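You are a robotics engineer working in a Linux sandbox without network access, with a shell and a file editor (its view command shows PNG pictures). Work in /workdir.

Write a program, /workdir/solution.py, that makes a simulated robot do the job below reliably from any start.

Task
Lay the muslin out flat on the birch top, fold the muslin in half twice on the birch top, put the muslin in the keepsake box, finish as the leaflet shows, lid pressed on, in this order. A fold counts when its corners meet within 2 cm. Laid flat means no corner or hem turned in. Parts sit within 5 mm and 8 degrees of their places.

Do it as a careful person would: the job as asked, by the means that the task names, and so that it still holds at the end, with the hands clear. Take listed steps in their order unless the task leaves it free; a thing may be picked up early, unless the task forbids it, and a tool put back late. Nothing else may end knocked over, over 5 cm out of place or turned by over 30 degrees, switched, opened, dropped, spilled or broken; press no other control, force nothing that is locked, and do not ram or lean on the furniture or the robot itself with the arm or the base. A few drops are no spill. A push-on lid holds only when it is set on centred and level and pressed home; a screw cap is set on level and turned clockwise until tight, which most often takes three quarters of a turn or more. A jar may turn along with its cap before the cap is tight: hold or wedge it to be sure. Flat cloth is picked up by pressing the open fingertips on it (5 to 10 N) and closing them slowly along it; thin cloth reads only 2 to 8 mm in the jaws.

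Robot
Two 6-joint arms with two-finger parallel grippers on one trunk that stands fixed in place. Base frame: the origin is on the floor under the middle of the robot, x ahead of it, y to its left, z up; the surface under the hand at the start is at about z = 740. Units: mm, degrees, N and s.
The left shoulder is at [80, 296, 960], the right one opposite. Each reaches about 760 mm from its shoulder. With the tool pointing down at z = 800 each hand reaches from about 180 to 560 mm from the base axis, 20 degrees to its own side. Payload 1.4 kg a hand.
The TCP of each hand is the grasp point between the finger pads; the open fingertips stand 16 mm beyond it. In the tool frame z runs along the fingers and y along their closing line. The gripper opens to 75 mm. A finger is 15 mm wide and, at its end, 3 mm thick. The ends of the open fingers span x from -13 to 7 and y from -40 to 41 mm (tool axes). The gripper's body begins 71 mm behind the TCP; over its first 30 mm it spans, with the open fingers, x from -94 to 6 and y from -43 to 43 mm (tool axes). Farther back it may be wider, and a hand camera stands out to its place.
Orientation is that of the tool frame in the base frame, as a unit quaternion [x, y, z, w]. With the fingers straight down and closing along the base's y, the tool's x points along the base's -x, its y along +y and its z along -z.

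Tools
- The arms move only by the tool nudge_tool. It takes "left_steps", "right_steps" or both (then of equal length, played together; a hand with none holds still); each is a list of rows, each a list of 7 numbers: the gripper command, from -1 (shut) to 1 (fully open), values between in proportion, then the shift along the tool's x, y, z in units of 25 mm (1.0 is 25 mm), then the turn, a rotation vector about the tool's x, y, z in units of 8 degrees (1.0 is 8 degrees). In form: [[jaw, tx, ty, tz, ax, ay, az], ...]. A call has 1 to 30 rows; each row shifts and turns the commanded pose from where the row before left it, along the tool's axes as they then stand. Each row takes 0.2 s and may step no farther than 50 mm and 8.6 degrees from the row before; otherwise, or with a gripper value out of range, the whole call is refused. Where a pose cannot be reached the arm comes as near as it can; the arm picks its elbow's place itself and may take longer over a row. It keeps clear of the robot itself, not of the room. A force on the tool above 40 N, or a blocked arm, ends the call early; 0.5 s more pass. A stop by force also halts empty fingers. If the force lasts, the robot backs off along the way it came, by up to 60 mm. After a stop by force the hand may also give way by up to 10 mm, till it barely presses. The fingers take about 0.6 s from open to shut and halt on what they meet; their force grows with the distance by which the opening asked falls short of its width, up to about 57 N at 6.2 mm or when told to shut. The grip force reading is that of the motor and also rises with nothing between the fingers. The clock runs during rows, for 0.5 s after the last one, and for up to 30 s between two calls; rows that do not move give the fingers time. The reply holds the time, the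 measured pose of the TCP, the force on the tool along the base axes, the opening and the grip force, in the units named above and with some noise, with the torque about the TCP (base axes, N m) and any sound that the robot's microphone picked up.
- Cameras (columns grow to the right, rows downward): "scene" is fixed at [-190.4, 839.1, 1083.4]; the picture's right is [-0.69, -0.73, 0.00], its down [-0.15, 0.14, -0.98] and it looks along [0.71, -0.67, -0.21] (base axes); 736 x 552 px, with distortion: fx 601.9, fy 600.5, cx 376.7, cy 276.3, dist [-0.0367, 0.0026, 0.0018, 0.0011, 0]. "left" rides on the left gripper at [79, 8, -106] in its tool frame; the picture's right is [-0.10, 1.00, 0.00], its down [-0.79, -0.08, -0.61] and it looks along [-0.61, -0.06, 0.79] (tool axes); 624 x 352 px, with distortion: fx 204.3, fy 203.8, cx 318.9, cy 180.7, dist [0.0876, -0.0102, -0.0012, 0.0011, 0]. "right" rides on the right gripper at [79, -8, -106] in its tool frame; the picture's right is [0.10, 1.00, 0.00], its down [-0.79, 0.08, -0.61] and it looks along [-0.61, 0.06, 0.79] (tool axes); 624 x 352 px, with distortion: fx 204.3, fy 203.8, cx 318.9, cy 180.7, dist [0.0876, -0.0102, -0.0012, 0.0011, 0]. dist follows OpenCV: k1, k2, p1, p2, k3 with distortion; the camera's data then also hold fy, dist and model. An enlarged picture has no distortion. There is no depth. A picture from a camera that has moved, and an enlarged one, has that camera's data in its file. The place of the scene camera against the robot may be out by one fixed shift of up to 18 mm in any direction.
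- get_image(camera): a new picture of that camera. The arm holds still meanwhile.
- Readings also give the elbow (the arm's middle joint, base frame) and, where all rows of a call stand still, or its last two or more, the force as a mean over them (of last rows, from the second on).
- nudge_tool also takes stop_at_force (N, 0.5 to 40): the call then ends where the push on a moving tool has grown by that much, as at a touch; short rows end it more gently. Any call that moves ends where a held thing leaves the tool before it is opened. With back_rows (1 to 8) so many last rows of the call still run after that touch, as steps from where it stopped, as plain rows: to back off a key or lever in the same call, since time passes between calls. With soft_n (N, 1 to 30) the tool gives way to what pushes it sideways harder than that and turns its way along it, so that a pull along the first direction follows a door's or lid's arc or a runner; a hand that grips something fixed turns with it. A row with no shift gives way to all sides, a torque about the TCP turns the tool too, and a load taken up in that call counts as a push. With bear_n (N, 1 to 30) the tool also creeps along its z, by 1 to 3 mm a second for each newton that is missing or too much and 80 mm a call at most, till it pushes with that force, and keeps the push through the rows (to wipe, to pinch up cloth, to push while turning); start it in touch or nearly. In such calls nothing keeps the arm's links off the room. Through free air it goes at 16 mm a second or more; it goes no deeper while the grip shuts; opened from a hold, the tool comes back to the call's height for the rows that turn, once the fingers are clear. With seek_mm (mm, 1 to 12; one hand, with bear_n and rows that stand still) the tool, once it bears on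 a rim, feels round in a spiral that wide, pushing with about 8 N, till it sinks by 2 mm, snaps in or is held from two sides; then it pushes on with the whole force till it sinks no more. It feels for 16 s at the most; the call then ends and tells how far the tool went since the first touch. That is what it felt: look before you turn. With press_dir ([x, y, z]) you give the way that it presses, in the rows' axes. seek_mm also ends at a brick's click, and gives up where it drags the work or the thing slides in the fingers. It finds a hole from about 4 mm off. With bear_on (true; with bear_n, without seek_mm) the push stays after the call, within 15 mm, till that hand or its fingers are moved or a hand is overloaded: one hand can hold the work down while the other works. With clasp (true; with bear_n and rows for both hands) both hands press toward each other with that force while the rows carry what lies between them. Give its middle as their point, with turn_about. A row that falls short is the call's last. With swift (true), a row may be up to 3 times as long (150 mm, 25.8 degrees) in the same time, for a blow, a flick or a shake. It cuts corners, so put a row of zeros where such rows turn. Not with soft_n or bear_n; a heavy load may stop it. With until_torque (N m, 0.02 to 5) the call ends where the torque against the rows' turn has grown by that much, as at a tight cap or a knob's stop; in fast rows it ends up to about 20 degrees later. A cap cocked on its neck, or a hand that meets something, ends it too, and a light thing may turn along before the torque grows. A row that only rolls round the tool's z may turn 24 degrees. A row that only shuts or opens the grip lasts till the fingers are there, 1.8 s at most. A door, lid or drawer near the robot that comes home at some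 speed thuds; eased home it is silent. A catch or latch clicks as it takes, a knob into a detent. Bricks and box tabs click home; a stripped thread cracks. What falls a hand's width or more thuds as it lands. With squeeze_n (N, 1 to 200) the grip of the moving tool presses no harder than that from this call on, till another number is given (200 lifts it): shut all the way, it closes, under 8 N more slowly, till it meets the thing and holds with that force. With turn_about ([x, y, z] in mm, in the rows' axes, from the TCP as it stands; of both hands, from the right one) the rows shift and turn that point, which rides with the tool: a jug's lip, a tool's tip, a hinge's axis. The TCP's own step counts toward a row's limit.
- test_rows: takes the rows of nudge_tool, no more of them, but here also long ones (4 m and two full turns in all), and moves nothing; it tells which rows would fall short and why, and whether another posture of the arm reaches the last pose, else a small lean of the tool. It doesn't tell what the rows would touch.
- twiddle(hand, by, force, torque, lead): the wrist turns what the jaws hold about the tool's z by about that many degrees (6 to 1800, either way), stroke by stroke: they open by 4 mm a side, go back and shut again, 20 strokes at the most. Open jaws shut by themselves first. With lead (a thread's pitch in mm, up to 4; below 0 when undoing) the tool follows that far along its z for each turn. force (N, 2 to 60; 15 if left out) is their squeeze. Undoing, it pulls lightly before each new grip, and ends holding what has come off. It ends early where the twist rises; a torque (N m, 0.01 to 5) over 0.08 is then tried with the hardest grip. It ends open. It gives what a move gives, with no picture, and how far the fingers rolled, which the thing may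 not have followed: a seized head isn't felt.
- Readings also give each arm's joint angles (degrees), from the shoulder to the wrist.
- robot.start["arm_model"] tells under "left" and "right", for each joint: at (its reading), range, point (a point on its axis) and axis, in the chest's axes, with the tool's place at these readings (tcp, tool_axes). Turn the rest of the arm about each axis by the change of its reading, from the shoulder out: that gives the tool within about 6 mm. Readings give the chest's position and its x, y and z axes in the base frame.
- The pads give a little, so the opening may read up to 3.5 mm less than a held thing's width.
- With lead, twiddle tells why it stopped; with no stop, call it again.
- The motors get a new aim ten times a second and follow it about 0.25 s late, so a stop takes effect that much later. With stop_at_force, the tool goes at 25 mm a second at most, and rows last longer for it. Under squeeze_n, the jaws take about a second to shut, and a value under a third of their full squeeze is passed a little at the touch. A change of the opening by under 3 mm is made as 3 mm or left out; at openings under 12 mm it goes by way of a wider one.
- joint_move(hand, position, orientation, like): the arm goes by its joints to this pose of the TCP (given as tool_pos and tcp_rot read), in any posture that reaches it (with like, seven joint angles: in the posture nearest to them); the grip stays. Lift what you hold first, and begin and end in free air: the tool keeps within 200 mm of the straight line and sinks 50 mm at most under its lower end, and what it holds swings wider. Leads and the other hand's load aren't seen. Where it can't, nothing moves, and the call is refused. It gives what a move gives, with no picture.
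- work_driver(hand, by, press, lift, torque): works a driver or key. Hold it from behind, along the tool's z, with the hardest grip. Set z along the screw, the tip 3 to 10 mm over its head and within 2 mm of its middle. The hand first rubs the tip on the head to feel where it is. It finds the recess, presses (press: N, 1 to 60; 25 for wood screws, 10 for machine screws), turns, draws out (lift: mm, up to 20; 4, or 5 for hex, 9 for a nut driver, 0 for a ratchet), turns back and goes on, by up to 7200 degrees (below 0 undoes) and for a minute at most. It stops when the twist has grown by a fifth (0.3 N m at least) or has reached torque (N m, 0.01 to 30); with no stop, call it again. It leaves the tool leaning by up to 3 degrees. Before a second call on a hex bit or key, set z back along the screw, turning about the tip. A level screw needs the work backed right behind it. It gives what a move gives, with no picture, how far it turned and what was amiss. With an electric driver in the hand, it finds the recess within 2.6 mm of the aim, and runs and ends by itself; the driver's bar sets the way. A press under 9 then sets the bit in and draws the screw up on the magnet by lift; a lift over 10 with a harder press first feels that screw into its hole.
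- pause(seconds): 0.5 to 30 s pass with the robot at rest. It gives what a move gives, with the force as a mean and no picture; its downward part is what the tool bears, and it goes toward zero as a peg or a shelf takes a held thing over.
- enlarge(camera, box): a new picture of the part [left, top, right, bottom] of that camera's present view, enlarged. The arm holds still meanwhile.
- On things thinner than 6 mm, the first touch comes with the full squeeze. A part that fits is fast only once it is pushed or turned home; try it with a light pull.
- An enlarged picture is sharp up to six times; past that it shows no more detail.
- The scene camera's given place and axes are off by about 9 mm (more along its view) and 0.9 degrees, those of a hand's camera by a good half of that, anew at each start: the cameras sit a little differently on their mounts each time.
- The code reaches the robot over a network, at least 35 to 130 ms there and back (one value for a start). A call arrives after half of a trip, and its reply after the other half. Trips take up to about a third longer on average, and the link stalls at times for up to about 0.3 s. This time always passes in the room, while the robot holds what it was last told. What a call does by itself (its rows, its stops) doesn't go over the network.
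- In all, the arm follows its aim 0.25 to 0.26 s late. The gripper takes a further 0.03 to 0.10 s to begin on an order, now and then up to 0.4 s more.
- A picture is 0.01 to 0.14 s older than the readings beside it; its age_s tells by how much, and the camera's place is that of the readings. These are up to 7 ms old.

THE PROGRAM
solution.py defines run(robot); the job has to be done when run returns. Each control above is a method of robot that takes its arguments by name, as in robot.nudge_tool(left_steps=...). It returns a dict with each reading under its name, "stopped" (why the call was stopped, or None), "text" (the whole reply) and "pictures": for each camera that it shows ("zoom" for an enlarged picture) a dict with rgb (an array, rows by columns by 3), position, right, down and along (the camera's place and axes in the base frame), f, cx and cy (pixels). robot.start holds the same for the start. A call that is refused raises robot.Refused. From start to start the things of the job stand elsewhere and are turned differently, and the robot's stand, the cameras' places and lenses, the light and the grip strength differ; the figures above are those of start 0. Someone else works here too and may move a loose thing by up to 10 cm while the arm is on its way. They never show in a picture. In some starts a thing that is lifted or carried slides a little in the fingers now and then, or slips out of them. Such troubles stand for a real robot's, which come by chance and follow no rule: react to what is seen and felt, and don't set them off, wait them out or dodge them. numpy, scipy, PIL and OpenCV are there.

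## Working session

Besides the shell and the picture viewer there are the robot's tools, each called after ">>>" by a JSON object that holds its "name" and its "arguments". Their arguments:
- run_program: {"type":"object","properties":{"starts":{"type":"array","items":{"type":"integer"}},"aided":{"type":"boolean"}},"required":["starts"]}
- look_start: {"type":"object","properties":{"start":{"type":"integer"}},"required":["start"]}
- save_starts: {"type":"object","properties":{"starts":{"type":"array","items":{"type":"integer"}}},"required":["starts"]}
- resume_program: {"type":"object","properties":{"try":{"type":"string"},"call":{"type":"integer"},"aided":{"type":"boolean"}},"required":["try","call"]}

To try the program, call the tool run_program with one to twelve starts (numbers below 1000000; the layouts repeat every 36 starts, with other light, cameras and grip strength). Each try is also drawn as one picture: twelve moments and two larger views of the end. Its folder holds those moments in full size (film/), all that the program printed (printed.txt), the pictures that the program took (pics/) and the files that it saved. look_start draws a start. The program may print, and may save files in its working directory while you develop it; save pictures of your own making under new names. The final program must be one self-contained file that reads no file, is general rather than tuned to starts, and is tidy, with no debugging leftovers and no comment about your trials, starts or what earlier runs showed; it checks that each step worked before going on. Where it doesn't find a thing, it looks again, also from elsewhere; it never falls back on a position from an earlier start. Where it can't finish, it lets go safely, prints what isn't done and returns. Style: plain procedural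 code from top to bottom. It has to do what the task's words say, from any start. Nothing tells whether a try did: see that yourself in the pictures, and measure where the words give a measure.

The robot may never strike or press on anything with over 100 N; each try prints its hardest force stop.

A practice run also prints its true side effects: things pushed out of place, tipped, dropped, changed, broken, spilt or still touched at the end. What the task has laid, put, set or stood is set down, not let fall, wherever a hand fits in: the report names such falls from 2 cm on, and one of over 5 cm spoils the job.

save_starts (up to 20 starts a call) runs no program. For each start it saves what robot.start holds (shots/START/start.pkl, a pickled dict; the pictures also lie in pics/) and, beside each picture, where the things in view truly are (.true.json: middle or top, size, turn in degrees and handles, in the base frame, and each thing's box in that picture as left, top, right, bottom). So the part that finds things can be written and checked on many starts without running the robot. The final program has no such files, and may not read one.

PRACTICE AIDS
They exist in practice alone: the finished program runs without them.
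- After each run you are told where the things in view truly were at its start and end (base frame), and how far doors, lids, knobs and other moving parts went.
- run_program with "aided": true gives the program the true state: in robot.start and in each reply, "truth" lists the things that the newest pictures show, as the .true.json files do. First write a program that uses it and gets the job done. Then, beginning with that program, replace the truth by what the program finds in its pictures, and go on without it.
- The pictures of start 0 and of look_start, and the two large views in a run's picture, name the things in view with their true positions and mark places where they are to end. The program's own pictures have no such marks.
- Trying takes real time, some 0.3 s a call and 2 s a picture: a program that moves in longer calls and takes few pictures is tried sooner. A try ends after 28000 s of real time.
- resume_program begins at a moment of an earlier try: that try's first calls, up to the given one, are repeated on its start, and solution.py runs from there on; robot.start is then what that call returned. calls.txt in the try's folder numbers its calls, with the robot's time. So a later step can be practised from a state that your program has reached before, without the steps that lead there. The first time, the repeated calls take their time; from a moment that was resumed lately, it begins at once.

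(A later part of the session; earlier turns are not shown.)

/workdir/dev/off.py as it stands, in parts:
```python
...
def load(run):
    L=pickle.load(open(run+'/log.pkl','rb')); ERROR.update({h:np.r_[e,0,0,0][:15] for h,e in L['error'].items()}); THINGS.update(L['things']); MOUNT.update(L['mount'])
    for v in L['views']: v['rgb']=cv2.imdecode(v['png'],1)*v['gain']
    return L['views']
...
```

```bash
cd /workdir; cat src/p1_arm.py; cat dev/dbg.py dev/x0.py dev/x1.py dev/x3.py dev/c5.py dev/c6.py dev/c7.py
```

```text
"""Lay out and fold the muslin, pack the keepsake box as the leaflet shows, and press its lid on.

Lengths are in mm and angles in degrees, in the base frame. A pose is (position, rotation matrix).
"""
import cv2
import numpy as np
from scipy.ndimage import map_coordinates
from scipy.spatial.transform import Rotation
from scipy.stats import theilslopes

HANDS = ('left', 'right')
SIDE = {'left': 1, 'right': -1}
X, Y, Z = np.eye(3)
TABLE = 740.
FINGERTIP = 16.
JOINT_RANGE = np.array([[-140, 140], [-88, 118], [16, 175], [-88, 88], [-88, 88], [-118, 118.]])
HAND_HULL = np.array([[79, 0, -106], [-94, -43, -71], [-94, 43, -71], [6, -43, -71], [6, 43, -71.]])
TRUNK_FRONT, TRUNK_TOP, TRUNK_SIDE = 190., 895., 505.

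STATE = {}                                          # the robot and its newest readings
AIM = {}                                            # each hand's commanded pose, as the motors read
JAW = {}                                            # each hand's commanded opening
ERROR = {hand: np.zeros(15) for hand in HANDS}      # joint offsets, camera shift and turn, shoulder shift
THINGS = {}                                         # the pose in which each thing was last seen


# ---------------------------------------------------------------- geometry

def turn(vector):
    return cv2.Rodrigues(np.radians(np.asarray(vector, float)))[0]


def turn_vector(rotation):
    return Rotation.from_matrix(rotation).as_rotvec(degrees=True)


def unit(vector):
    return vector / np.linalg.norm(vector)


def distance(a, b):
    return np.linalg.norm(np.asarray(a)[..., :2] - np.asarray(b)[..., :2], axis=-1)


def bearing(vector):
    return np.degrees(np.arctan2(vector[1], vector[0]))


def heading(yaw):
    return turn(yaw * Z)[:, 0]


def wrap(angle, period=360):
    return (angle + period / 2) % period - period / 2


def at_height(point, z):
    return np.array([point[0], point[1], z], float)


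def placed(points, pose):
    return np.asarray(points) @ pose[1].T + pose[0]


def downward(yaw=0., pitch=0., roll=0.):
    """A tool that points down, faces along yaw, and has its fingertips swung forward by pitch."""
    return turn(yaw * Z) @ turn(-pitch * Y) @ turn(roll * X) @ np.diag([-1., 1., -1.])


# ---------------------------------------------------------------- kinematics

def shoulder(hand):
    return np.array([60., 300. * SIDE[hand], 960.])


def azimuth(hand, point):
    return bearing(np.asarray(point)[:2] - shoulder(hand)[:2])


def tool_pose(hand, q):
    rotation = turn(q[0] * Z)
    position = shoulder(hand) + rotation @ [20, 0, 0]
    for angle, link in zip(q[1:4], ([0, 0, 264.2], [-59.8, 0, 245], [0, 0, 73.8])):
        rotation = rotation @ turn(angle * Y)
        position = position + rotation @ link
    rotation = rotation @ turn(q[4] * X) @ turn(q[5] * Z)
    return position + rotation @ [44.1, 0, 166.6], rotation


def joints(hand, pose):
    """The joint angles for a pose; beyond the arm's length, those of the stretched arm."""
    position, rotation = pose
    wrist = position - rotation @ [44.1, 0, 166.6] - shoulder(hand)
    swing = bearing(wrist)
    local = turn(-swing * Z) @ rotation
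    side = np.degrees(np.arcsin(-local[1, 2]))
    pitch = np.degrees(np.arctan2(local[0, 2], local[2, 2])) % 360
    roll = bearing((turn(-side * X) @ turn(-pitch * Y) @ local)[:, 0])
    out = np.hypot(*wrist[:2]) - 20 - 73.8 * np.sin(np.radians(pitch))
    up = wrist[2] - 73.8 * np.cos(np.radians(pitch))
    bend = np.arccos(np.clip((out ** 2 + up ** 2 - 264.2 ** 2 - 252.2 ** 2) / (2 * 264.2 * 252.2), -1, 1))
    upper = np.degrees(np.arctan2(out, up) - np.arctan2(252.2 * np.sin(bend), 264.2 + 252.2 * np.cos(bend)))
    elbow = np.degrees(bend) + 13.72
    return np.array([swing, upper, elbow, pitch - upper - elbow, side, roll])


def slack(q, error):
    """How far the joints truly stand from their readings: fixed offsets and the elbow's sag."""
    return error[:6] + [0, 0, .55 * np.sin(np.radians(q[1] + q[2] - 14)), 0, 0, 0]


def true_pose(hand, q, error=None):
    error = ERROR[hand] if error is None else error
    position, rotation = tool_pose(hand, q + slack(q, error))
    return position + error[12:], rotation


def read_joints(hand, pose):
    q = joints(hand, (pose[0] - ERROR[hand][12:], pose[1]))
    return q - slack(q, ERROR[hand])


def reachable(hand, pose, margin=3.):
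    q, hull = read_joints(hand, pose), placed(HAND_HULL, pose)
    return bool(np.all(q > JOINT_RANGE[:, 0] + margin) and np.all(q < JOINT_RANGE[:, 1] - margin) and q[2] > 35
                and np.all((hull[:, 0] > TRUNK_FRONT + margin) | (hull[:, 2] > TRUNK_TOP) | (abs(hull[:, 1]) > TRUNK_SIDE)))


def leaning(hand, position, rotation):
    """That pose, leant as little as the arm needs to reach it, and drawn toward its resting pose if that is not enough."""
    for part in np.arange(0, 1, .05):
        point, axes = between((np.asarray(position, float), rotation), rest_pose(hand), part)
        for lean in sorted(range(-24, 70, 2), key=abs):
            pose = point, turn(lean * heading(azimuth(hand, point) - 90)) @ axes
            if reachable(hand, pose):
                return pose
    return rest_pose(hand)


def pitched(hand, ends, yaw, least=0):
    """The pose with the fingers' ends at that point, closing level, and pitched as little as the arm needs."""
    for pitch in range(least, 50, 2):
        rotation = downward(yaw, pitch)
        pose = ends - rotation @ [0, 0, FINGERTIP], rotation
        if reachable(hand, pose, 5) and reachable(hand, (pose[0] + 25 * Z, rotation), 2):
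            return pose
    return None


def raised(hand, pose, height):
    return leaning(hand, pose[0] + height * Z, pose[1])


# ---------------------------------------------------------------- motion

def reading(hand):
    reply = STATE['reply']
    return np.array(reply[hand + '_tool_pos'], float), Rotation.from_quat(reply[hand + '_tcp_rot']).as_matrix()


def where(hand):
    return true_pose(hand, joints(hand, reading(hand)))


def aimed(hand):
    return true_pose(hand, joints(hand, AIM[hand]))


def opening(hand):
    return STATE['reply'][hand + '_gripper_width']


def step_count(a, b, step, spin=None):
    angle = np.linalg.norm(turn_vector(a[1].T @ b[1]))
    return max(1, int(np.ceil(max(np.linalg.norm(b[0] - a[0]) / step, angle / (spin or min(7.5, step / 4 + 2))))))


def between(a, b, part):
    return a[0] + (b[0] - a[0]) * part, a[1] @ turn(turn_vector(a[1].T @ b[1]) * part)


def route(hand, a, b, step=40., count=None):
    """Poses along the straight line from a to b; by way of the joints where that is out of reach."""
    count = count or step_count(a, b, step)
    path = [between(a, b, (i + 1) / count) for i in range(count)]
    if all(reachable(hand, pose, .5) for pose in path[:-1]):
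        return path
    first, last = read_joints(hand, a), read_joints(hand, b)
    while True:
        path = [true_pose(hand, first + (last - first) * (i + 1) / count) for i in range(count)]
        if all(step_count(u, v, step) == 1 for u, v in zip([a] + path, path)):
            return path
        count += 1


def rows_for(paths, jaw):
    """The rows that take the hands along their paths; long steps are split, and AIM and JAW follow."""
    rows = {hand: [] for hand in paths}
    JAW.update({} if jaw is None else dict.fromkeys(paths, float(jaw)))
    for i in range(max(len(path) for path in paths.values())):
        legs = {hand: (AIM[hand], tool_pose(hand, read_joints(hand, path[min(i, len(path) - 1)])))
                for hand, path in paths.items()}
        count = max(step_count(*leg, 48, 8.3) for leg in legs.values())
        for hand, leg in legs.items():
            for part in np.arange(1, count + 1) / count:
                (position, rotation), AIM[hand] = AIM[hand], between(*leg, part)
                step = np.r_[rotation.T @ (AIM[hand][0] - position) / 25, turn_vector(rotation.T @ AIM[hand][1]) / 8]
                rows[hand].append([JAW[hand] / 37.5 - 1] + np.round(step, 6).tolist())
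    return rows


def send(rows, **options):
    """Has the hands run their rows, and listens for the lid. False if they were stopped on the way."""
    reply = STATE['reply'] = STATE['robot'].nudge_tool(**{hand + '_steps': rows[hand] for hand in rows}, **options)
    STATE['snapped'] = 'pop' not in reply['text'] and ('snap' in reply['text'] or STATE.get('snapped'))
    if not reply['stopped'] and 'as far as' not in reply['text']:
        return True
    for hand in rows:
        AIM[hand] = reading(hand)
        if not reply['stopped']:
            renew_aim(hand)
    return False


def play(paths, jaw=None, rest=0, **options):
    """Runs the hands along paths of true poses. False if they were stopped on the way."""
    rows = rows_for({hand: path + path[-1:] * rest for hand, path in paths.items()}, jaw)
    return all(send({hand: rows[hand][first:first + 30] for hand in rows}, **options)
               for first in range(0, max(map(len, rows.values())), 30))


def renew_aim(hand):
    """Gives the robot the hand's aim outright, after rows that it could not follow to their end."""
    try:
        STATE['reply'] = STATE['robot'].joint_move(hand=hand, position=AIM[hand][0].tolist(),
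                                                   orientation=Rotation.from_matrix(AIM[hand][1]).as_quat().tolist())
    except STATE['robot'].Refused:
        pass


def move(hand, *poses, step=40., jaw=None, rest=0, **options):
    path = [aimed(hand)]
    for pose in poses:
        path += route(hand, path[-1], pose, step)
    return play({hand: path[1:]}, jaw, rest, **options)


def shift(hand, offset, **options):
    position, rotation = aimed(hand)
    return move(hand, leaning(hand, position + offset, rotation), **options)


def move_both(poses, step=40., jaw=None, rest=0, count=None, **options):
    count = count or max(step_count(aimed(hand), pose, step) for hand, pose in poses.items())
    paths = {hand: route(hand, aimed(hand), pose, step, count) for hand, pose in poses.items()}
    return play(paths, jaw, rest, **options)


def corrected(hand, pose, gain=.85):
    """The hand's aim, moved on by what the hand still lacks of that pose."""
    (position, rotation), aim = where(hand), aimed(hand)
    return aim[0] + gain * (pose[0] - position), turn(gain * turn_vector(pose[1] @ rotation.T)) @ aim[1]


def home_in(poses, tolerance=2.5, rounds=3):
    for _ in range(rounds):
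        off = {hand: pose for hand, pose in poses.items() if np.linalg.norm(pose[0] - where(hand)[0]) > tolerance}
        if not off:
            return
        move_both({hand: corrected(hand, pose) for hand, pose in off.items()}, step=15)


def grip(hands, width):
    """Sets the fingers to that opening, with the arms at rest."""
    JAW.update(dict.fromkeys(hands, float(width)))
    send({hand: [[width / 37.5 - 1, 0, 0, 0, 0, 0, 0]] for hand in hands})


def rest_pose(hand):
    return np.array([280., 300. * SIDE[hand], 980.]), downward()


def park(hand, **options):
    move(hand, leaning(hand, *rest_pose(hand)), **options)


# ================= development layer
import pickle, time, traceback
np.set_printoptions(precision=1, suppress=True, linewidth=220)
DBG = {'views': [], 'calls': 0, 'truth': {}, 'marks': {}}
def say(*a):
    if 'out' not in DBG: DBG['out'] = open('out.txt', 'w')
    print(f"[{DBG['calls']} t{STATE['reply']['time_s']:.0f}]", *a, file=DBG['out'], flush=True)
def callers(): return [f.name for f in traceback.extract_stack() if f.name not in ('<module>', 'run', 'main', 'call', 'callers', 'as_view', 'picture', '<listcomp>', 'play')][-5:]
class Proxy:
    def __init__(self, robot): self.robot = robot; self.start = robot.start; self.Refused = robot.Refused; self.note(robot.start)
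    def note(self, r):
        if 'truth' in r: DBG['truth'].update({t['name']: t for t in r['truth']})
    def __getattr__(self, name):
        def call(**k):
            try: r = getattr(self.robot, name)(**k)
            except self.Refused as e: say('  REFUSED', name, str(e)[:200], callers()); raise
            DBG['calls'] += 1; self.note(r)
            if name in ('nudge_tool', 'joint_move', 'pause'):
                odd = [l[:230] for l in r['text'].split('\n') if not l.startswith(('left_', 'right_', 'chest', 'time_s', 'truth', 'head', 'stops so far')) and 'joints allow' not in l]
                if odd: say('  !!', name, odd, callers(), *[(h, joints(h, AIM[h]), np.array(r[h + '_joint angles'])) for h in HANDS if h + '_steps' in k])
            return r
        return call
_as_view = as_view
def as_view(hand, shot):
    v = _as_view(hand, shot)
    DBG['views'].append(dict({k: w for k, w in v.items() if k != 'rgb'}, png=cv2.imencode('.png', shot['rgb'])[1], gain=BALANCE[hand], call=DBG['calls'],
        tag=callers(), truth=dict(DBG['truth']), things=dict(THINGS), jaw=JAW.get(hand), t=STATE['reply']['time_s']))
    return v
def muslin(tag=''):
    m = DBG['truth'].get('muslin', {})
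    say(tag, 'muslin', ' '.join(f'({c[0]:.0f},{c[1]:.0f},{c[2] - 740:.0f})' for c in m.get('own_corners', [])), m.get('lies_open'), m.get('top_z'), {k: v for k, v in m.items() if 'fold' in k})
    return np.array(m.get('own_corners'))
def state(hand, tag=''):
    r = STATE['reply']; say(' ', tag, hand, where(hand)[0], 'aim', aimed(hand)[0], 'F', r.get(hand + '_mean force', r[hand + '_wrist_force']), 'w', opening(hand), r[hand + '_grip_force'])
def mark(name):
    DBG['marks'][name] = pickle.dumps(dict(call=DBG['calls'], AIM=AIM, JAW=JAW, ERROR=ERROR, THINGS=THINGS, BALANCE=BALANCE, MOUNT=MOUNT, STATE={k: v for k, v in STATE.items() if k not in ('robot', 'reply')})); say('MARK', name)
def restore(robot, blob):
    d = pickle.loads(blob); STATE.update(robot=robot, reply=robot.start)
    for k in ('AIM', 'JAW', 'ERROR', 'THINGS', 'BALANCE', 'MOUNT', 'STATE'): globals()[k].update(d[k])
_run = run
def run(robot):
    t = time.time()
    try: main(Proxy(robot))
    except Exception: say(traceback.format_exc()); print('EXC', traceback.format_exc().split('\n')[-2])
    finally:
        say('end; real', round(time.time() - t))
        pickle.dump(dict(views=DBG['views'], error=ERROR, things=THINGS, mount=MOUNT, marks=DBG['marks'], state={k: v for k, v in STATE.items() if k not in ('robot', 'reply')}, extra=DBG.get('extra')), open('log.pkl', 'wb'))
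STARTS = {-190.4: 0, -1076.1: 1, -183.2: 2, -150.0: 3, 141.5: 4, 91.3: 5, 145.1: 6, -69.2: 7, 124.0: 8, -431.3: 9, -166.3: 10, 167.9: 11, -263.1: 12, -59.2: 13, -333.3: 14, -29.3: 15, -257.6: 16, 33.6: 17, -447.9: 18, 11.2: 19, -254.6: 20, -1.5: 21, -322.0: 22, 37.2: 23, -107.8: 24, -93.2: 25, -201.4: 26, -19.9: 27, -260.4: 28, 120.2: 29, 113.9: 30, 21.8: 31, 89.6: 32, -731.4: 33, 38.0: 34, -196.0: 35}
def T(name): return np.array(DBG['truth'][name]['centre'])
def variant(options):
    import os
    for i in range(len(options)):
        try: os.mkdir(f'/workdir/dev/q/{i}'); return options[i]
        except FileExistsError: pass
    return options[0]
def zoom_at(hand, p, half=40):
    v = picture(hand); u = project(v, np.array(p, float)); b = np.clip([u[0] - half, u[1] - half * .56, u[0] + half, u[1] + half * .56], 0, [623, 351, 623, 351])
    as_view(hand, STATE['robot'].enlarge(camera=hand, box=[int(x) for x in b])['pictures']['zoom']); DBG['views'][-1]['zoom'] = 1; del DBG['views'][-2]
NAMES = {'box': 'keepsake box', 'lid': 'keepsake lid', 'tray': 'little tray', 'tin': 'tooth tin', 'brick': 'toy brick'}
def report(name, tag='truth'):
    t = DBG['truth'].get(NAMES[name]); b = DBG['truth'].get('keepsake box')
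    if t and b: say('   ', tag, name, np.array(t['centre']) - b['centre'], t['yaw'], t['tilt'], t['foot_top_z'], 'box', b['centre'], b['yaw'])
def off_truth(name):
    t = DBG['truth'].get(NAMES[name])
    if not t or name not in THINGS: return ''
    c = placed([0, 0, {'lid': 23.5}.get(name, SIZE[name][2] / 2)], THINGS[name])
    return f"err {c - t['centre']} yaw {wrap(bearing(THINGS[name][1][:, 0]) - t['yaw'] - 90, SYMMETRY[name]):.1f} tilt {np.degrees(np.arccos(THINGS[name][1][2, 2])):.0f}/{t['tilt']}"
def logged(name, after=None):
    f = globals()[name]
    def g(*a, **k):
        r = f(*a, **k); (after or (lambda r, *a, **k: say(' ', name, '->', r if isinstance(r, (bool, type(None))) else '.', [x for x in a if isinstance(x, (str, tuple, bool, int, float, np.floating)) and np.isscalar(x)])))(r, *a, **k); return r
    globals()[name] = g
def slant(R):
    yaw = bearing(R[:, 1]) - 90; z = turn(-yaw * Z) @ R[:, 2]; return np.round([yaw, np.degrees(np.arcsin(z[0])), np.degrees(np.arcsin(z[1]))])
logged('recognise', lambda r, name, *a: say('  recognise', name, r, round(float(STATE['match']), 2), STATE.get('fit'), off_truth(name)))
logged('plan', lambda r, hand, name, *a: say('   plan', hand, name, r and (r[0][0], slant(r[0][1]), r[1:3]), off_truth(name), STATE.get('fit')))
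logged('take', lambda r, hand, name, *a: say('  take', hand, name, bool(r), opening(hand), STATE.get('grasp', [0])[0]))
for n in ('set_down', 'pack'): logged(n)
def _seen(r):
    views, edge = r; STATE['n'] = STATE.get('n', -1) + 1; muslin('look %d' % STATE['n']); mark('look%d' % STATE['n'])
    try: g = ('gaps', np.array([c[2] for c in corners(edge).values()]).round(), 'off')
    except Exception: g = ()
    say('   area %.2f' % spread(edge), 'size', rectangle(edge)[1], *(g if is_square(edge) or folded(edge, 1, 0) or folded(edge, 2, 0) else ('tips', [(t[0][:2].round().astype(int).tolist(), round(float(t[2]), 1)) for t in tips(views, edge)])))
    if DBG.get('meet'): meet(DBG.pop('meet'))
def grips(): return [(opening(h), STATE['reply'][h + '_grip_force']) for h in HANDS]
def meet(tag):
    if 'muslin' not in DBG['truth']: return
    C = np.array(DBG['truth']['muslin']['own_corners']); D = np.linalg.norm(C[:, None] - C, axis=-1); say('MEET', tag, D[np.triu_indices(4, 1)].round())
logged('see_muslin', _seen)
logged('pinch', lambda r, p, *a, **k: say('  pinch', r, grips(), *[(q[0].round(), round(bearing(-q[1][:, 0])), round(np.degrees(np.arccos(-q[1][2, 2])))) for q in p.values()]))
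logged('hang', lambda r, *a: (say('  span %.0f' % span(), grips())))
logged('best_pair', lambda r, *a: say('  side', r[1]))
logged('flatten', lambda r, *a: (say('FLAT'), mark('flat')))
logged('fold_once', lambda r, *a: (say('  fold_once ->', r), DBG.update(meet='once')))
logged('fold_again', lambda r, *a: (say('  fold_again ->', r[0] is not None and (rectangle(*r)[1], np.array([c[2] for c in corners(*r).values()]).round())), meet('twice'), mark('twice')))
logged('watch_muslin', lambda r, *a: (muslin('watch'), meet('watch')))
logged('stowed', lambda r, *a: (say('  stowed ->', r), muslin('in'), meet('stowed'), mark('stowed')))
logged('clear_lane', lambda r: mark('lane'))
logged('put_in_place', lambda r, name: (mark(name), say('DONE', name)))
for n in ('shake_out', 'fetch_muslin', 'stow_muslin'): logged(n)
logged('smooth_corner', lambda r, e, key: say('  smooth_corner ->', key))
0 and logged('press_down', lambda r, hands: say('   pressed', [(round(where(h)[0][2] - 756), round(aimed(h)[0][2] - where(h)[0][2])) for h in hands]))

def fold_error(tag, axes):
    C = np.array(DBG['truth']['muslin']['own_corners']); say('ERR', tag, ((C - C.mean(0)) @ axes).round().astype(int).tolist())
logged('fold_again', lambda r, *a: 'axes' in DBG and fold_error('twice', DBG['axes']))
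def ends_at(hand): return placed([0, 0, FINGERTIP], where(hand))
def closeup(hand, half=50): zoom_at(hand, ends_at(hand) + 8 * Z, half)
def note(hand, hem, u, t):
    c = (ends_at(hand) - hem) @ u; w = opening(hand); R = where(hand)[1]
    say('    ', t, 'outer %.1f inner %.1f w %.1f z %.1f aim-u %.1f aim-z %.1f slope %.1f' % (c - w / 2, c + w / 2, w, ends_at(hand)[2] - 740, (aimed(hand)[0] - where(hand)[0]) @ u, (aimed(hand)[0] - where(hand)[0])[2], np.degrees(np.arcsin((R[:, 1] * np.sign(R[:, 1] @ u))[2]))))
    if t in ('down', 'up') or t == 'close' and 20 < w < 29: closeup(hand, 70)
```

```bash
cd /workdir; cat > dev/t74.py <<'E'
import sys,glob,pickle,numpy as np
R=[]
for run in sys.argv[1:]:
    for f in sorted(glob.glob(f'/workdir/runs/{run}_start*/log.pkl')):
        L=pickle.load(open(f,'rb'))
        for k,r in enumerate(L.get('extra',[])):
            r['s']=f.split('start')[1].split('/')[0]; r['k']=k; R.append(r)
print(len(R))
for r in sorted(R,key=lambda r:(r['end'],r.get('iron',0),r.get('lean',99),r.get('height',0))):
    out=[]
    for h in ('left','right'):
        p=r['par'][h]; i=r['ids'][r['end'],h]
        out.append(f"id{i} {str(r['before'][i][2].tolist()):14s} {'H' if p['hover'] else ' '} o{p.get('open',0):4.1f} dz{p.get('dz',0):3.0f} di{p.get('din',0):3.0f} -> {str(r['after'][i][2].tolist()) if 'after' in r else 'lost'+str(r.get('lost','')):14s}")
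    print(f"{r['s']:>2s}.{r['k']:<2d} e{r['end']:2d} i{r.get('iron',0):2.0f} l{r.get('lean',99):3.0f} h{r.get('height',0):2d}",' | '.join(out))
E
python3 dev/t74.py 123
```

```text
92
16.1  e-1 i 0 l 99 h 0 id0 [7, 1, 15]       o 1.6 dz 19 di  1 -> lost           | id1 [-1, 14, 5]    H o 0.0 dz -3 di -9 -> lost          
10.1  e-1 i45 l 30 h44 id0 [24, -1, 9]      o 2.3 dz  1 di  1 -> [11, 16, 15]   | id1 [99, 25, 5]      o 2.7 dz  0 di 25 -> [86, 44, 39]  
11.0  e-1 i45 l 30 h44 id3 [26, -2, 10]     o 1.2 dz 25 di 11 -> [8, 12, 22]    | id2 [5, 2, 14]     H o 1.6 dz  8 di -1 -> [-4, -1, 4]   
11.1  e-1 i45 l 30 h44 id3 [8, 12, 22]      o 1.9 dz 23 di  0 -> [-6, 8, 8]     | id2 [-4, -1, 4]      o 1.9 dz 12 di  1 -> [-5, 0, 4]    
14.4  e-1 i45 l 30 h44 id3 [8, 12, 9]       o 1.7 dz -0 di -0 -> [14, 16, 14]   | id2 [-5, 1, 5]       o 2.3 dz  6 di  1 -> [-1, 2, 6]    
18.3  e-1 i45 l 30 h44 id3 [84, 14, 7]      o 2.2 dz  2 di 23 -> [86, 13, 2]    | id0 [67, 4, 24]      o 1.9 dz -3 di  9 -> [68, 1, 9]    
20.7  e-1 i45 l 30 h44 id3 [33, 22, 20]     o 1.8 dz 15 di -1 -> [36, 29, 21]   | id2 [23, 17, 24]     o 2.1 dz 29 di  1 -> [62, 8, 29]   
21.8  e-1 i45 l 30 h44 id0 [41, 9, 14]      o 1.8 dz 16 di  1 -> lost           | id1 [62, 15, 10]     o 2.0 dz -1 di  2 -> lost          
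 0.8  e-1 i45 l 45 h44 id0 [36, 4, 31]      o 2.2 dz 33 di -3 -> lost           | id1 [37, 13, 9]      o 1.9 dz 13 di  1 -> lost          
 1.3  e-1 i45 l 45 h44 id0 [-3, 7, 7]       o 1.8 dz  3 di -1 -> [-5, 7, 2]     | id1 [4, 14, 19]      o 1.2 dz 17 di  1 -> [1, 11, 16]   
12.2  e-1 i45 l 45 h44 id3 [60, 26, 16]     o 2.2 dz -3 di 11 -> [46, 22, 18]   | id2 [45, 12, 18]     o 2.7 dz 15 di  1 -> [32, 9, 18]   
12.4  e-1 i45 l 45 h44 id3 [36, 30, 20]     o 1.8 dz 18 di  2 -> [31, 33, 17]   | id2 [39, 4, 20]      o 1.8 dz 28 di  0 -> [45, 4, 19]   
12.5  e-1 i45 l 45 h44 id3 [31, 33, 17]     o 1.8 dz 30 di  2 -> [17, 35, 1]    | id2 [45, 4, 19]      o 2.6 dz 11 di  3 -> [46, -3, 7]   
21.2  e-1 i45 l 45 h44 id3 [52, 13, 10]   H o 1.8 dz -1 di  0 -> [66, 25, 8]    | id2 [49, 13, 34]     o 2.5 dz  8 di  0 -> [48, -10, 10] 
 6.5  e-1 i45 l 45 h44 id0 [46, 4, 8]       o 1.7 dz  0 di  2 -> [47, 2, 2]     | id1 [45, 15, 23]     o 2.2 dz 21 di  4 -> [29, 26, 18]  
 0.2  e-1 i65 l 30 h44 id0 [44, 8, 20]      o 2.8 dz 16 di -0 -> [42, 6, 21]    | id1 [48, 17, 5]      o 2.2 dz  3 di  1 -> [59, 19, 2]   
 0.5  e-1 i65 l 30 h44 id0 [43, 4, 17]      o 1.6 dz 17 di -1 -> [36, 4, 25]    | id1 [45, 13, 8]      o 1.9 dz  2 di  1 -> [43, 15, 9]   
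14.5  e-1 i65 l 30 h44 id3 [14, 16, 14]     o 2.3 dz  5 di -0 -> lost           | id2 [-1, 2, 6]       o 2.3 dz  4 di -2 -> lost          
16.3  e-1 i65 l 30 h44 id3 [66, 25, 26]     o 1.6 dz  0 di 10 -> [79, 23, 13]   | id2 [50, 12, 5]      o 1.9 dz  3 di  3 -> [75, 18, 20]  
16.4  e-1 i65 l 30 h44 id0 [31, -1, 9]      o 1.9 dz -1 di  2 -> [16, 0, 14]    | id1 [55, 10, 5]      o 2.2 dz -4 di  5 -> [10, 9, 21]   
 6.7  e-1 i65 l 30 h44 id3 [82, 23, 14]     o 2.0 dz -7 di 19 -> lost           | id2 [53, 5, 11]      o 2.2 dz -4 di 14 -> lost          
 0.7  e-1 i65 l 45 h44 id0 [21, 7, 28]      o 1.9 dz 30 di -2 -> [36, 4, 31]    | id1 [43, 14, 7]      o 7.1 dz  9 di  4 -> [37, 13, 9]   
 1.0  e-1 i65 l 45 h44 id0 [-4, 1, 4]       o 1.8 dz  3 di  0 -> [-2, 7, 9]     | id1 [15, 16, 20]     o 1.8 dz 22 di  1 -> [6, 16, 15]   
10.4  e-1 i65 l 45 h44 id3 [42, 11, 27]     o 1.9 dz 30 di -0 -> lost           | id2 [62, 6, 7]       o 2.3 dz -4 di  4 -> lost          
11.2  e-1 i65 l 45 h44 id3 [-6, 8, 8]       o 1.6 dz 17 di -0 -> [-8, 6, 1]     | id2 [-5, 0, 4]       o 1.6 dz 12 di  1 -> [-7, 1, 2]    
14.0  e-1 i65 l 45 h44 id3 [5, 9, 13]       o 1.7 dz 14 di  2 -> [-2, 5, 12]    | id2 [4, 0, 12]       o 2.0 dz 11 di  1 -> [-9, 9, 8]    
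 1.1  e-1 i85 l 30 h44 id0 [-2, 7, 9]       o 1.8 dz  4 di  0 -> [-3, 8, 8]     | id1 [6, 16, 15]      o 1.8 dz 16 di  2 -> [0, 10, 8]    
 1.5  e-1 i85 l 30 h44 id3 [46, 14, 6]      o 4.8 dz  0 di  2 -> [45, 14, 3]    | id2 [54, 5, 17]      o 1.8 dz -2 di  7 -> [50, 3, 8]    
16.0  e-1 i85 l 30 h44 id0 [36, -1, 8]      o 1.9 dz  0 di  2 -> [7, 1, 15]     | id1 [38, 25, 24]     o 1.6 dz 25 di  1 -> [-1, 14, 5]   
 2.5  e-1 i85 l 30 h44 id3 [72, 26, 18]     o 2.0 dz -2 di 15 -> [100, 23, 8]   | id2 [46, -3, 10]     o 1.7 dz -1 di  2 -> [75, -3, 4]   
 2.7  e-1 i85 l 30 h44 id3 [61, 12, 15]     o 2.3 dz -5 di 11 -> [53, 8, 9]     | id2 [60, 11, 14]     o 1.7 dz -4 di 13 -> [49, 5, 12]   
 2.9  e-1 i85 l 30 h44 id3 [50, 10, 9]      o 2.0 dz -2 di  2 -> lost           | id2 [46, 10, 22]     o 1.7 dz 19 di  2 -> lost          
20.2  e-1 i85 l 30 h44 id3 [21, 17, 34]     o 1.8 dz 31 di -1 -> [11, 26, 1]    | id2 [47, 7, 19]      o 1.8 dz 29 di -1 -> [48, 0, 1]    
 6.2  e-1 i85 l 30 h44 id0 [62, 4, 6]       o 2.0 dz -2 di  1 -> [64, 3, 2]     | id1 [69, 15, 10]     o 1.7 dz -3 di 14 -> [105, 14, 2]  
 0.6  e-1 i85 l 45 h44 id0 [36, 4, 25]      o 2.2 dz 31 di -2 -> [21, 7, 28]    | id1 [43, 15, 9]      o 2.5 dz  1 di  2 -> [43, 14, 7]   
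 1.2  e-1 i85 l 45 h44 id0 [-3, 8, 8]       o 1.8 dz  3 di  0 -> [-3, 7, 7]     | id1 [0, 10, 8]       o 1.8 dz 14 di  1 -> [4, 14, 19]   
10.2  e-1 i85 l 45 h44 id0 [11, 16, 15]     o 1.1 dz -3 di-23 -> [36, 12, 1]    | id1 [86, 44, 39]     o 2.3 dz 27 di-13 -> [10, 21, 1]   
12.3  e-1 i85 l 45 h44 id3 [46, 22, 18]     o 1.6 dz 19 di  2 -> [36, 30, 20]   | id2 [32, 9, 18]      o 1.8 dz 16 di  2 -> [39, 4, 20]   
14.1  e-1 i85 l 45 h44 id3 [-2, 5, 12]      o 1.7 dz 19 di -1 -> [-5, 7, 3]     | id2 [-9, 9, 8]       o 2.3 dz  1 di  0 -> [11, 8, 1]    
16.5  e-1 i85 l 45 h44 id0 [16, 0, 14]      o 1.9 dz 20 di  1 -> [15, 0, 4]     | id1 [10, 9, 21]    H o 1.3 dz 11 di -1 -> [-3, 4, 2]    
 2.8  e-1 i85 l 45 h44 id3 [53, 8, 9]       o 2.3 dz -1 di  1 -> [50, 10, 9]    | id2 [49, 5, 12]      o 1.7 dz  8 di  1 -> [46, 10, 22]  
21.3  e-1 i85 l 45 h44 id3 [66, 25, 8]      o 2.0 dz -2 di 11 -> [52, 19, 2]    | id2 [48, -10, 10]    o 3.0 dz  1 di 13 -> [44, -8, 12]  
 6.0  e-1 i85 l 45 h44 id0 [-2, 5, 8]       o 1.7 dz  2 di  1 -> [-4, 1, 10]    | id1 [13, 7, 14]    H o 1.4 dz  9 di -1 -> [-5, 3, 3]    
 0.1  e 1 i 0 l-25 h22 id0 [6, 6, 11]       o 1.9 dz  9 di  2 -> [44, 8, 20]    | id1 [10, 7, 1]       o 1.9 dz -0 di  1 -> [48, 17, 5]   
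 1.4  e 1 i 0 l-25 h22 id3 [2, 5, 7]        o 1.8 dz -1 di -1 -> [46, 14, 6]    | id2 [2, 2, 8]        o 1.5 dz 14 di  1 -> [54, 5, 17]   
11.4  e 1 i 0 l-25 h22 id3 [6, 16, 1]       o 2.2 dz  2 di -2 -> [68, 11, 4]    | id2 [-2, 2, 12]      o 2.2 dz  3 di -1 -> [70, 3, 3]    
11.7  e 1 i 0 l-25 h22 id3 [5, 7, 5]        o 2.2 dz  3 di -2 -> lost           | id2 [-3, 1, 8]       o 1.9 dz  5 di -3 -> lost          
12.1  e 1 i 0 l-25 h22 id3 [4, 10, 10]      o 2.2 dz 19 di -5 -> [60, 26, 16]   | id2 [2, 6, 4]        o 0.8 dz 10 di  2 -> [45, 12, 18]  
12.7  e 1 i 0 l-25 h22 id3 [2, 24, 14]      o 1.9 dz 13 di -3 -> lost           | id2 [6, 1, 12]       o 1.4 dz  4 di  3 -> lost          
18.0  e 1 i 0 l-25 h22 id2 [0, 2, 7]        o 1.9 dz  9 di -2 -> [-4, 3, 2]     | id1 [6, 11, 7]       o 2.2 dz 12 di  0 -> [6, 23, 6]    
18.6  e 1 i 0 l-25 h22 id2 [5, 2, 13]       o 1.5 dz  8 di -1 -> [48, -4, 29]   | id1 [43, 41, 1]    H o 2.6 dz  2 di -0 -> [79, 51, 2]   
 2.1  e 1 i 0 l-25 h22 id0 [8, 5, 15]       o 1.7 dz 13 di -2 -> [33, 8, 36]    | id1 [6, 7, 1]        o 1.7 dz  2 di -1 -> [56, 16, 1]   
 2.6  e 1 i 0 l-25 h22 id3 [3, 9, 9]        o 2.0 dz 16 di -2 -> [61, 12, 15]   | id2 [1, 1, 1]        o 1.7 dz 15 di -1 -> [60, 11, 14]  
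20.0  e 1 i 0 l-25 h22 id0 [4, 3, 11]       o 1.4 dz  8 di  2 -> [-3, 11, 1]    | id1 [13, 4, 1]       o 1.8 dz 10 di  1 -> [13, 7, 14]   
21.1  e 1 i 0 l-25 h22 id3 [2, 3, 9]        o 2.0 dz  1 di -2 -> [52, 13, 10]   | id2 [3, 0, 3]        o 0.8 dz 13 di  0 -> [49, 13, 34]  
21.5  e 1 i 0 l-25 h22 id0 [10, 5, 8]       o 2.5 dz 11 di -2 -> [53, 30, 27]   | id1 [5, 10, 1]     H o 2.0 dz -3 di -1 -> [68, 19, 3]   
 6.1  e 1 i 0 l-25 h22 id0 [-2, 2, 1]       o 2.2 dz  9 di -2 -> [62, 4, 6]     | id1 [3, 4, 1]        o 2.2 dz -0 di -2 -> [69, 15, 10]  
 6.3  e 1 i 0 l-25 h22 id3 [-1, 3, 3]       o 1.4 dz 12 di -3 -> [62, 14, 23]   | id2 [9, 4, 1]      H o 2.2 dz  1 di -4 -> [61, 8, 2]    
 6.6  e 1 i 0 l-25 h22 id3 [6, 9, 15]       o 1.4 dz 20 di -3 -> [82, 23, 14]   | id2 [-1, 5, 3]       o 1.4 dz  1 di -2 -> [53, 5, 11]   
 0.0  e 1 i 0 l  0 h22 id3 [5, 6, 4]        o 1.9 dz -9 di -4 -> [2, 0, 8]      | id2 [5, 6, 15]       o 2.2 dz 21 di  2 -> [-1, 9, 2]    
 0.4  e 1 i 0 l  0 h22 id0 [9, 1, 12]       o 1.6 dz  8 di  1 -> [43, 4, 17]    | id1 [8, 12, 5]     H o 1.6 dz  1 di  2 -> [45, 13, 8]   
10.3  e 1 i 0 l  0 h22 id3 [7, 9, 18]     H o 1.9 dz  6 di -5 -> [42, 11, 27]   | id2 [3, 2, 3]        o 1.5 dz -7 di -8 -> [62, 6, 7]    
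11.3  e 1 i 0 l  0 h22 id3 [-5, 8, 2]       o 2.2 dz  1 di -2 -> [12, 9, 16]    | id2 [-2, 0, 1]       o 2.2 dz 14 di  1 -> [-3, 5, 3]    
11.6  e 1 i 0 l  0 h22 id0 [3, 7, 12]       o 1.9 dz 12 di -2 -> [52, 4, 7]     | id1 [3, 1, 1]        o 1.9 dz 11 di -1 -> [52, 4, 2]    
18.4  e 1 i 0 l  0 h22 id2 [2, -1, 5]       o 1.5 dz  8 di -2 -> [12, 2, 1]     | id1 [6, 22, 9]     H o 2.2 dz 11 di -2 -> [8, 24, 4]    
18.5  e 1 i 0 l  0 h22 id3 [1, 6, 5]        o 1.5 dz -2 di -1 -> [76, 10, 2]    | id0 [0, 3, 6]        o 1.5 dz 11 di -2 -> [60, 0, 7]    
 2.3  e 1 i 0 l  0 h22 id0 [0, 1, 7]        o 1.7 dz  9 di -2 -> [19, 6, 26]    | id1 [8, 13, 1]       o 2.0 dz  5 di  2 -> [56, 21, 1]   
 2.4  e 1 i 0 l  0 h22 id3 [11, 24, 13]     o 1.4 dz 21 di -3 -> [72, 26, 18]   | id2 [-1, 1, 3]       o 1.4 dz  8 di -4 -> [46, -3, 10]  
21.0  e 1 i 0 l  0 h22 id0 [3, -1, 1]       o 1.5 dz -5 di  0 -> [43, 3, 18]    | id1 [5, 2, 1]        o 1.5 dz -1 di  3 -> [59, 19, 1]   
21.7  e 1 i 0 l  0 h22 id0 [1, 5, 10]       o 1.5 dz  6 di -1 -> [41, 9, 14]    | id1 [10, 14, 1]    H o 1.2 dz -1 di  2 -> [62, 15, 10]  
 6.4  e 1 i 0 l  0 h22 id0 [-1, 9, 1]       o 1.7 dz 14 di -2 -> [46, 4, 8]     | id1 [4, 5, 1]        o 1.7 dz 16 di -3 -> [45, 15, 23]  
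 0.3  e 1 i 0 l  0 h35 id3 [3, 2, 1]        o 1.6 dz  4 di -0 -> [-6, -2, 1]    | id2 [43, 14, 1]    H o 1.6 dz-12 di 13 -> [-1, 8, 1]    
 1.6  e 1 i 0 l  0 h35 id0 [2, 3, 1]        o 1.8 dz 11 di -1 -> lost           | id1 [-1, 14, 1]      o 1.2 dz  0 di -2 -> lost          
12.6  e 1 i 0 l  0 h35 id0 [6, 3, 12]       o 1.8 dz 12 di -3 -> [3, 2, 1]      | id1 [14, 6, 13]    H o 1.4 dz 11 di -2 -> [1, 4, 1]     
14.2  e 1 i 0 l  0 h35 id0 [18, 17, 22]     o 1.7 dz 10 di  0 -> [1, 1, 1]      | id1 [12, 7, 1]       o 1.3 dz -3 di -0 -> [3, 8, 12]    
16.2  e 1 i 0 l  0 h35 id3 [6, 11, 15]      o 1.3 dz 15 di -3 -> [66, 25, 26]   | id2 [22, 10, 1]    H o 1.6 dz -1 di -3 -> [50, 12, 5]   
18.2  e 1 i 0 l  0 h35 id3 [5, 11, 13]      o 1.9 dz 13 di  1 -> [84, 14, 7]    | id0 [0, 5, 7]        o 2.2 dz 15 di -2 -> [67, 4, 24]   
18.7  e 1 i 0 l  0 h35 id3 [6, 9, 1]      H o 1.5 dz -2 di -1 -> lost           | id0 [7, 2, 10]       o 1.5 dz 16 di -1 -> lost          
 2.2  e 1 i 0 l  0 h35 id3 [3, 12, 18]      o 6.4 dz  2 di -2 -> [3, 22, 2]     | id2 [1, 7, 6]        o 1.7 dz 14 di -0 -> [-3, -2, 1]   
20.1  e 1 i 0 l  0 h35 id3 [3, 3, 7]        o 1.8 dz 21 di  5 -> [21, 17, 34]   | id2 [2, 7, 17]       o 1.4 dz 16 di  0 -> [47, 7, 19]   
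20.4  e 1 i 0 l  0 h35 id0 [-1, 10, 5]      o 1.4 dz  8 di  0 -> [-2, 5, 1]     | id1 [35, 2, 1]       o 2.4 dz  2 di  0 -> [17, 6, 13]   
20.6  e 1 i 0 l  0 h35 id3 [8, 12, 1]       o 1.8 dz -3 di  4 -> [33, 22, 20]   | id2 [9, 8, 11]       o 1.8 dz 13 di  0 -> [23, 17, 24]  
10.0  e 1 i 0 l 99 h 0 id3 [4, 11, 16]      o 0.0 dz  4 di  3 -> lost           | id2 [9, 8, 2]        o 2.3 dz  2 di -2 -> lost          
11.5  e 1 i 0 l 99 h 0 id0 [4, 2, 1]        o 2.2 dz 17 di -1 -> lost           | id1 [10, 13, 1]    H o 0.0 dz -1 di  5 -> lost          
12.0  e 1 i 0 l 99 h 0 id3 [0, 6, 1]        o 1.0 dz  9 di -2 -> lost           | id2 [-1, 3, 1]       o 0.2 dz-10 di-10 -> lost          
14.3  e 1 i 0 l 99 h 0 id3 [1, 1, 1]        o 0.3 dz  1 di  1 -> lost           | id2 [2, 4, 9]        o 1.7 dz 15 di  3 -> lost          
18.1  e 1 i 0 l 99 h 0 id3 [0, 7, 7]        o 1.5 dz 16 di -2 -> lost           | id0 [1, 5, 4]        o 0.0 dz  6 di  0 -> lost          
 2.0  e 1 i 0 l 99 h 0 id0 [8, -3, 2]       o 1.4 dz -1 di 10 -> lost           | id1 [7, 1, 1]        o 0.3 dz  0 di  0 -> lost          
20.3  e 1 i 0 l 99 h 0 id0 [0, 14, 5]     H o 0.0 dz -1 di -7 -> lost           | id1 [34, 0, 1]       o 2.4 dz  2 di -4 -> lost          
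20.5  e 1 i 0 l 99 h 0 id3 [1, 9, 5]        o 1.4 dz -5 di  2 -> lost           | id2 [4, 4, 2]        o 0.0 dz  3 di  2 -> lost          
21.4  e 1 i 0 l 99 h 0 id0 [2, 0, 2]        o 0.0 dz -1 di  2 -> lost           | id1 [14, 11, 1]    H o 2.0 dz  3 di -2 -> lost          
21.6  e 1 i 0 l 99 h 0 id3 [3, 7, 1]        o 0.0 dz 10 di -2 -> lost           | id2 [7, -3, 2]       o 1.8 dz -0 di  1 -> lost          
```

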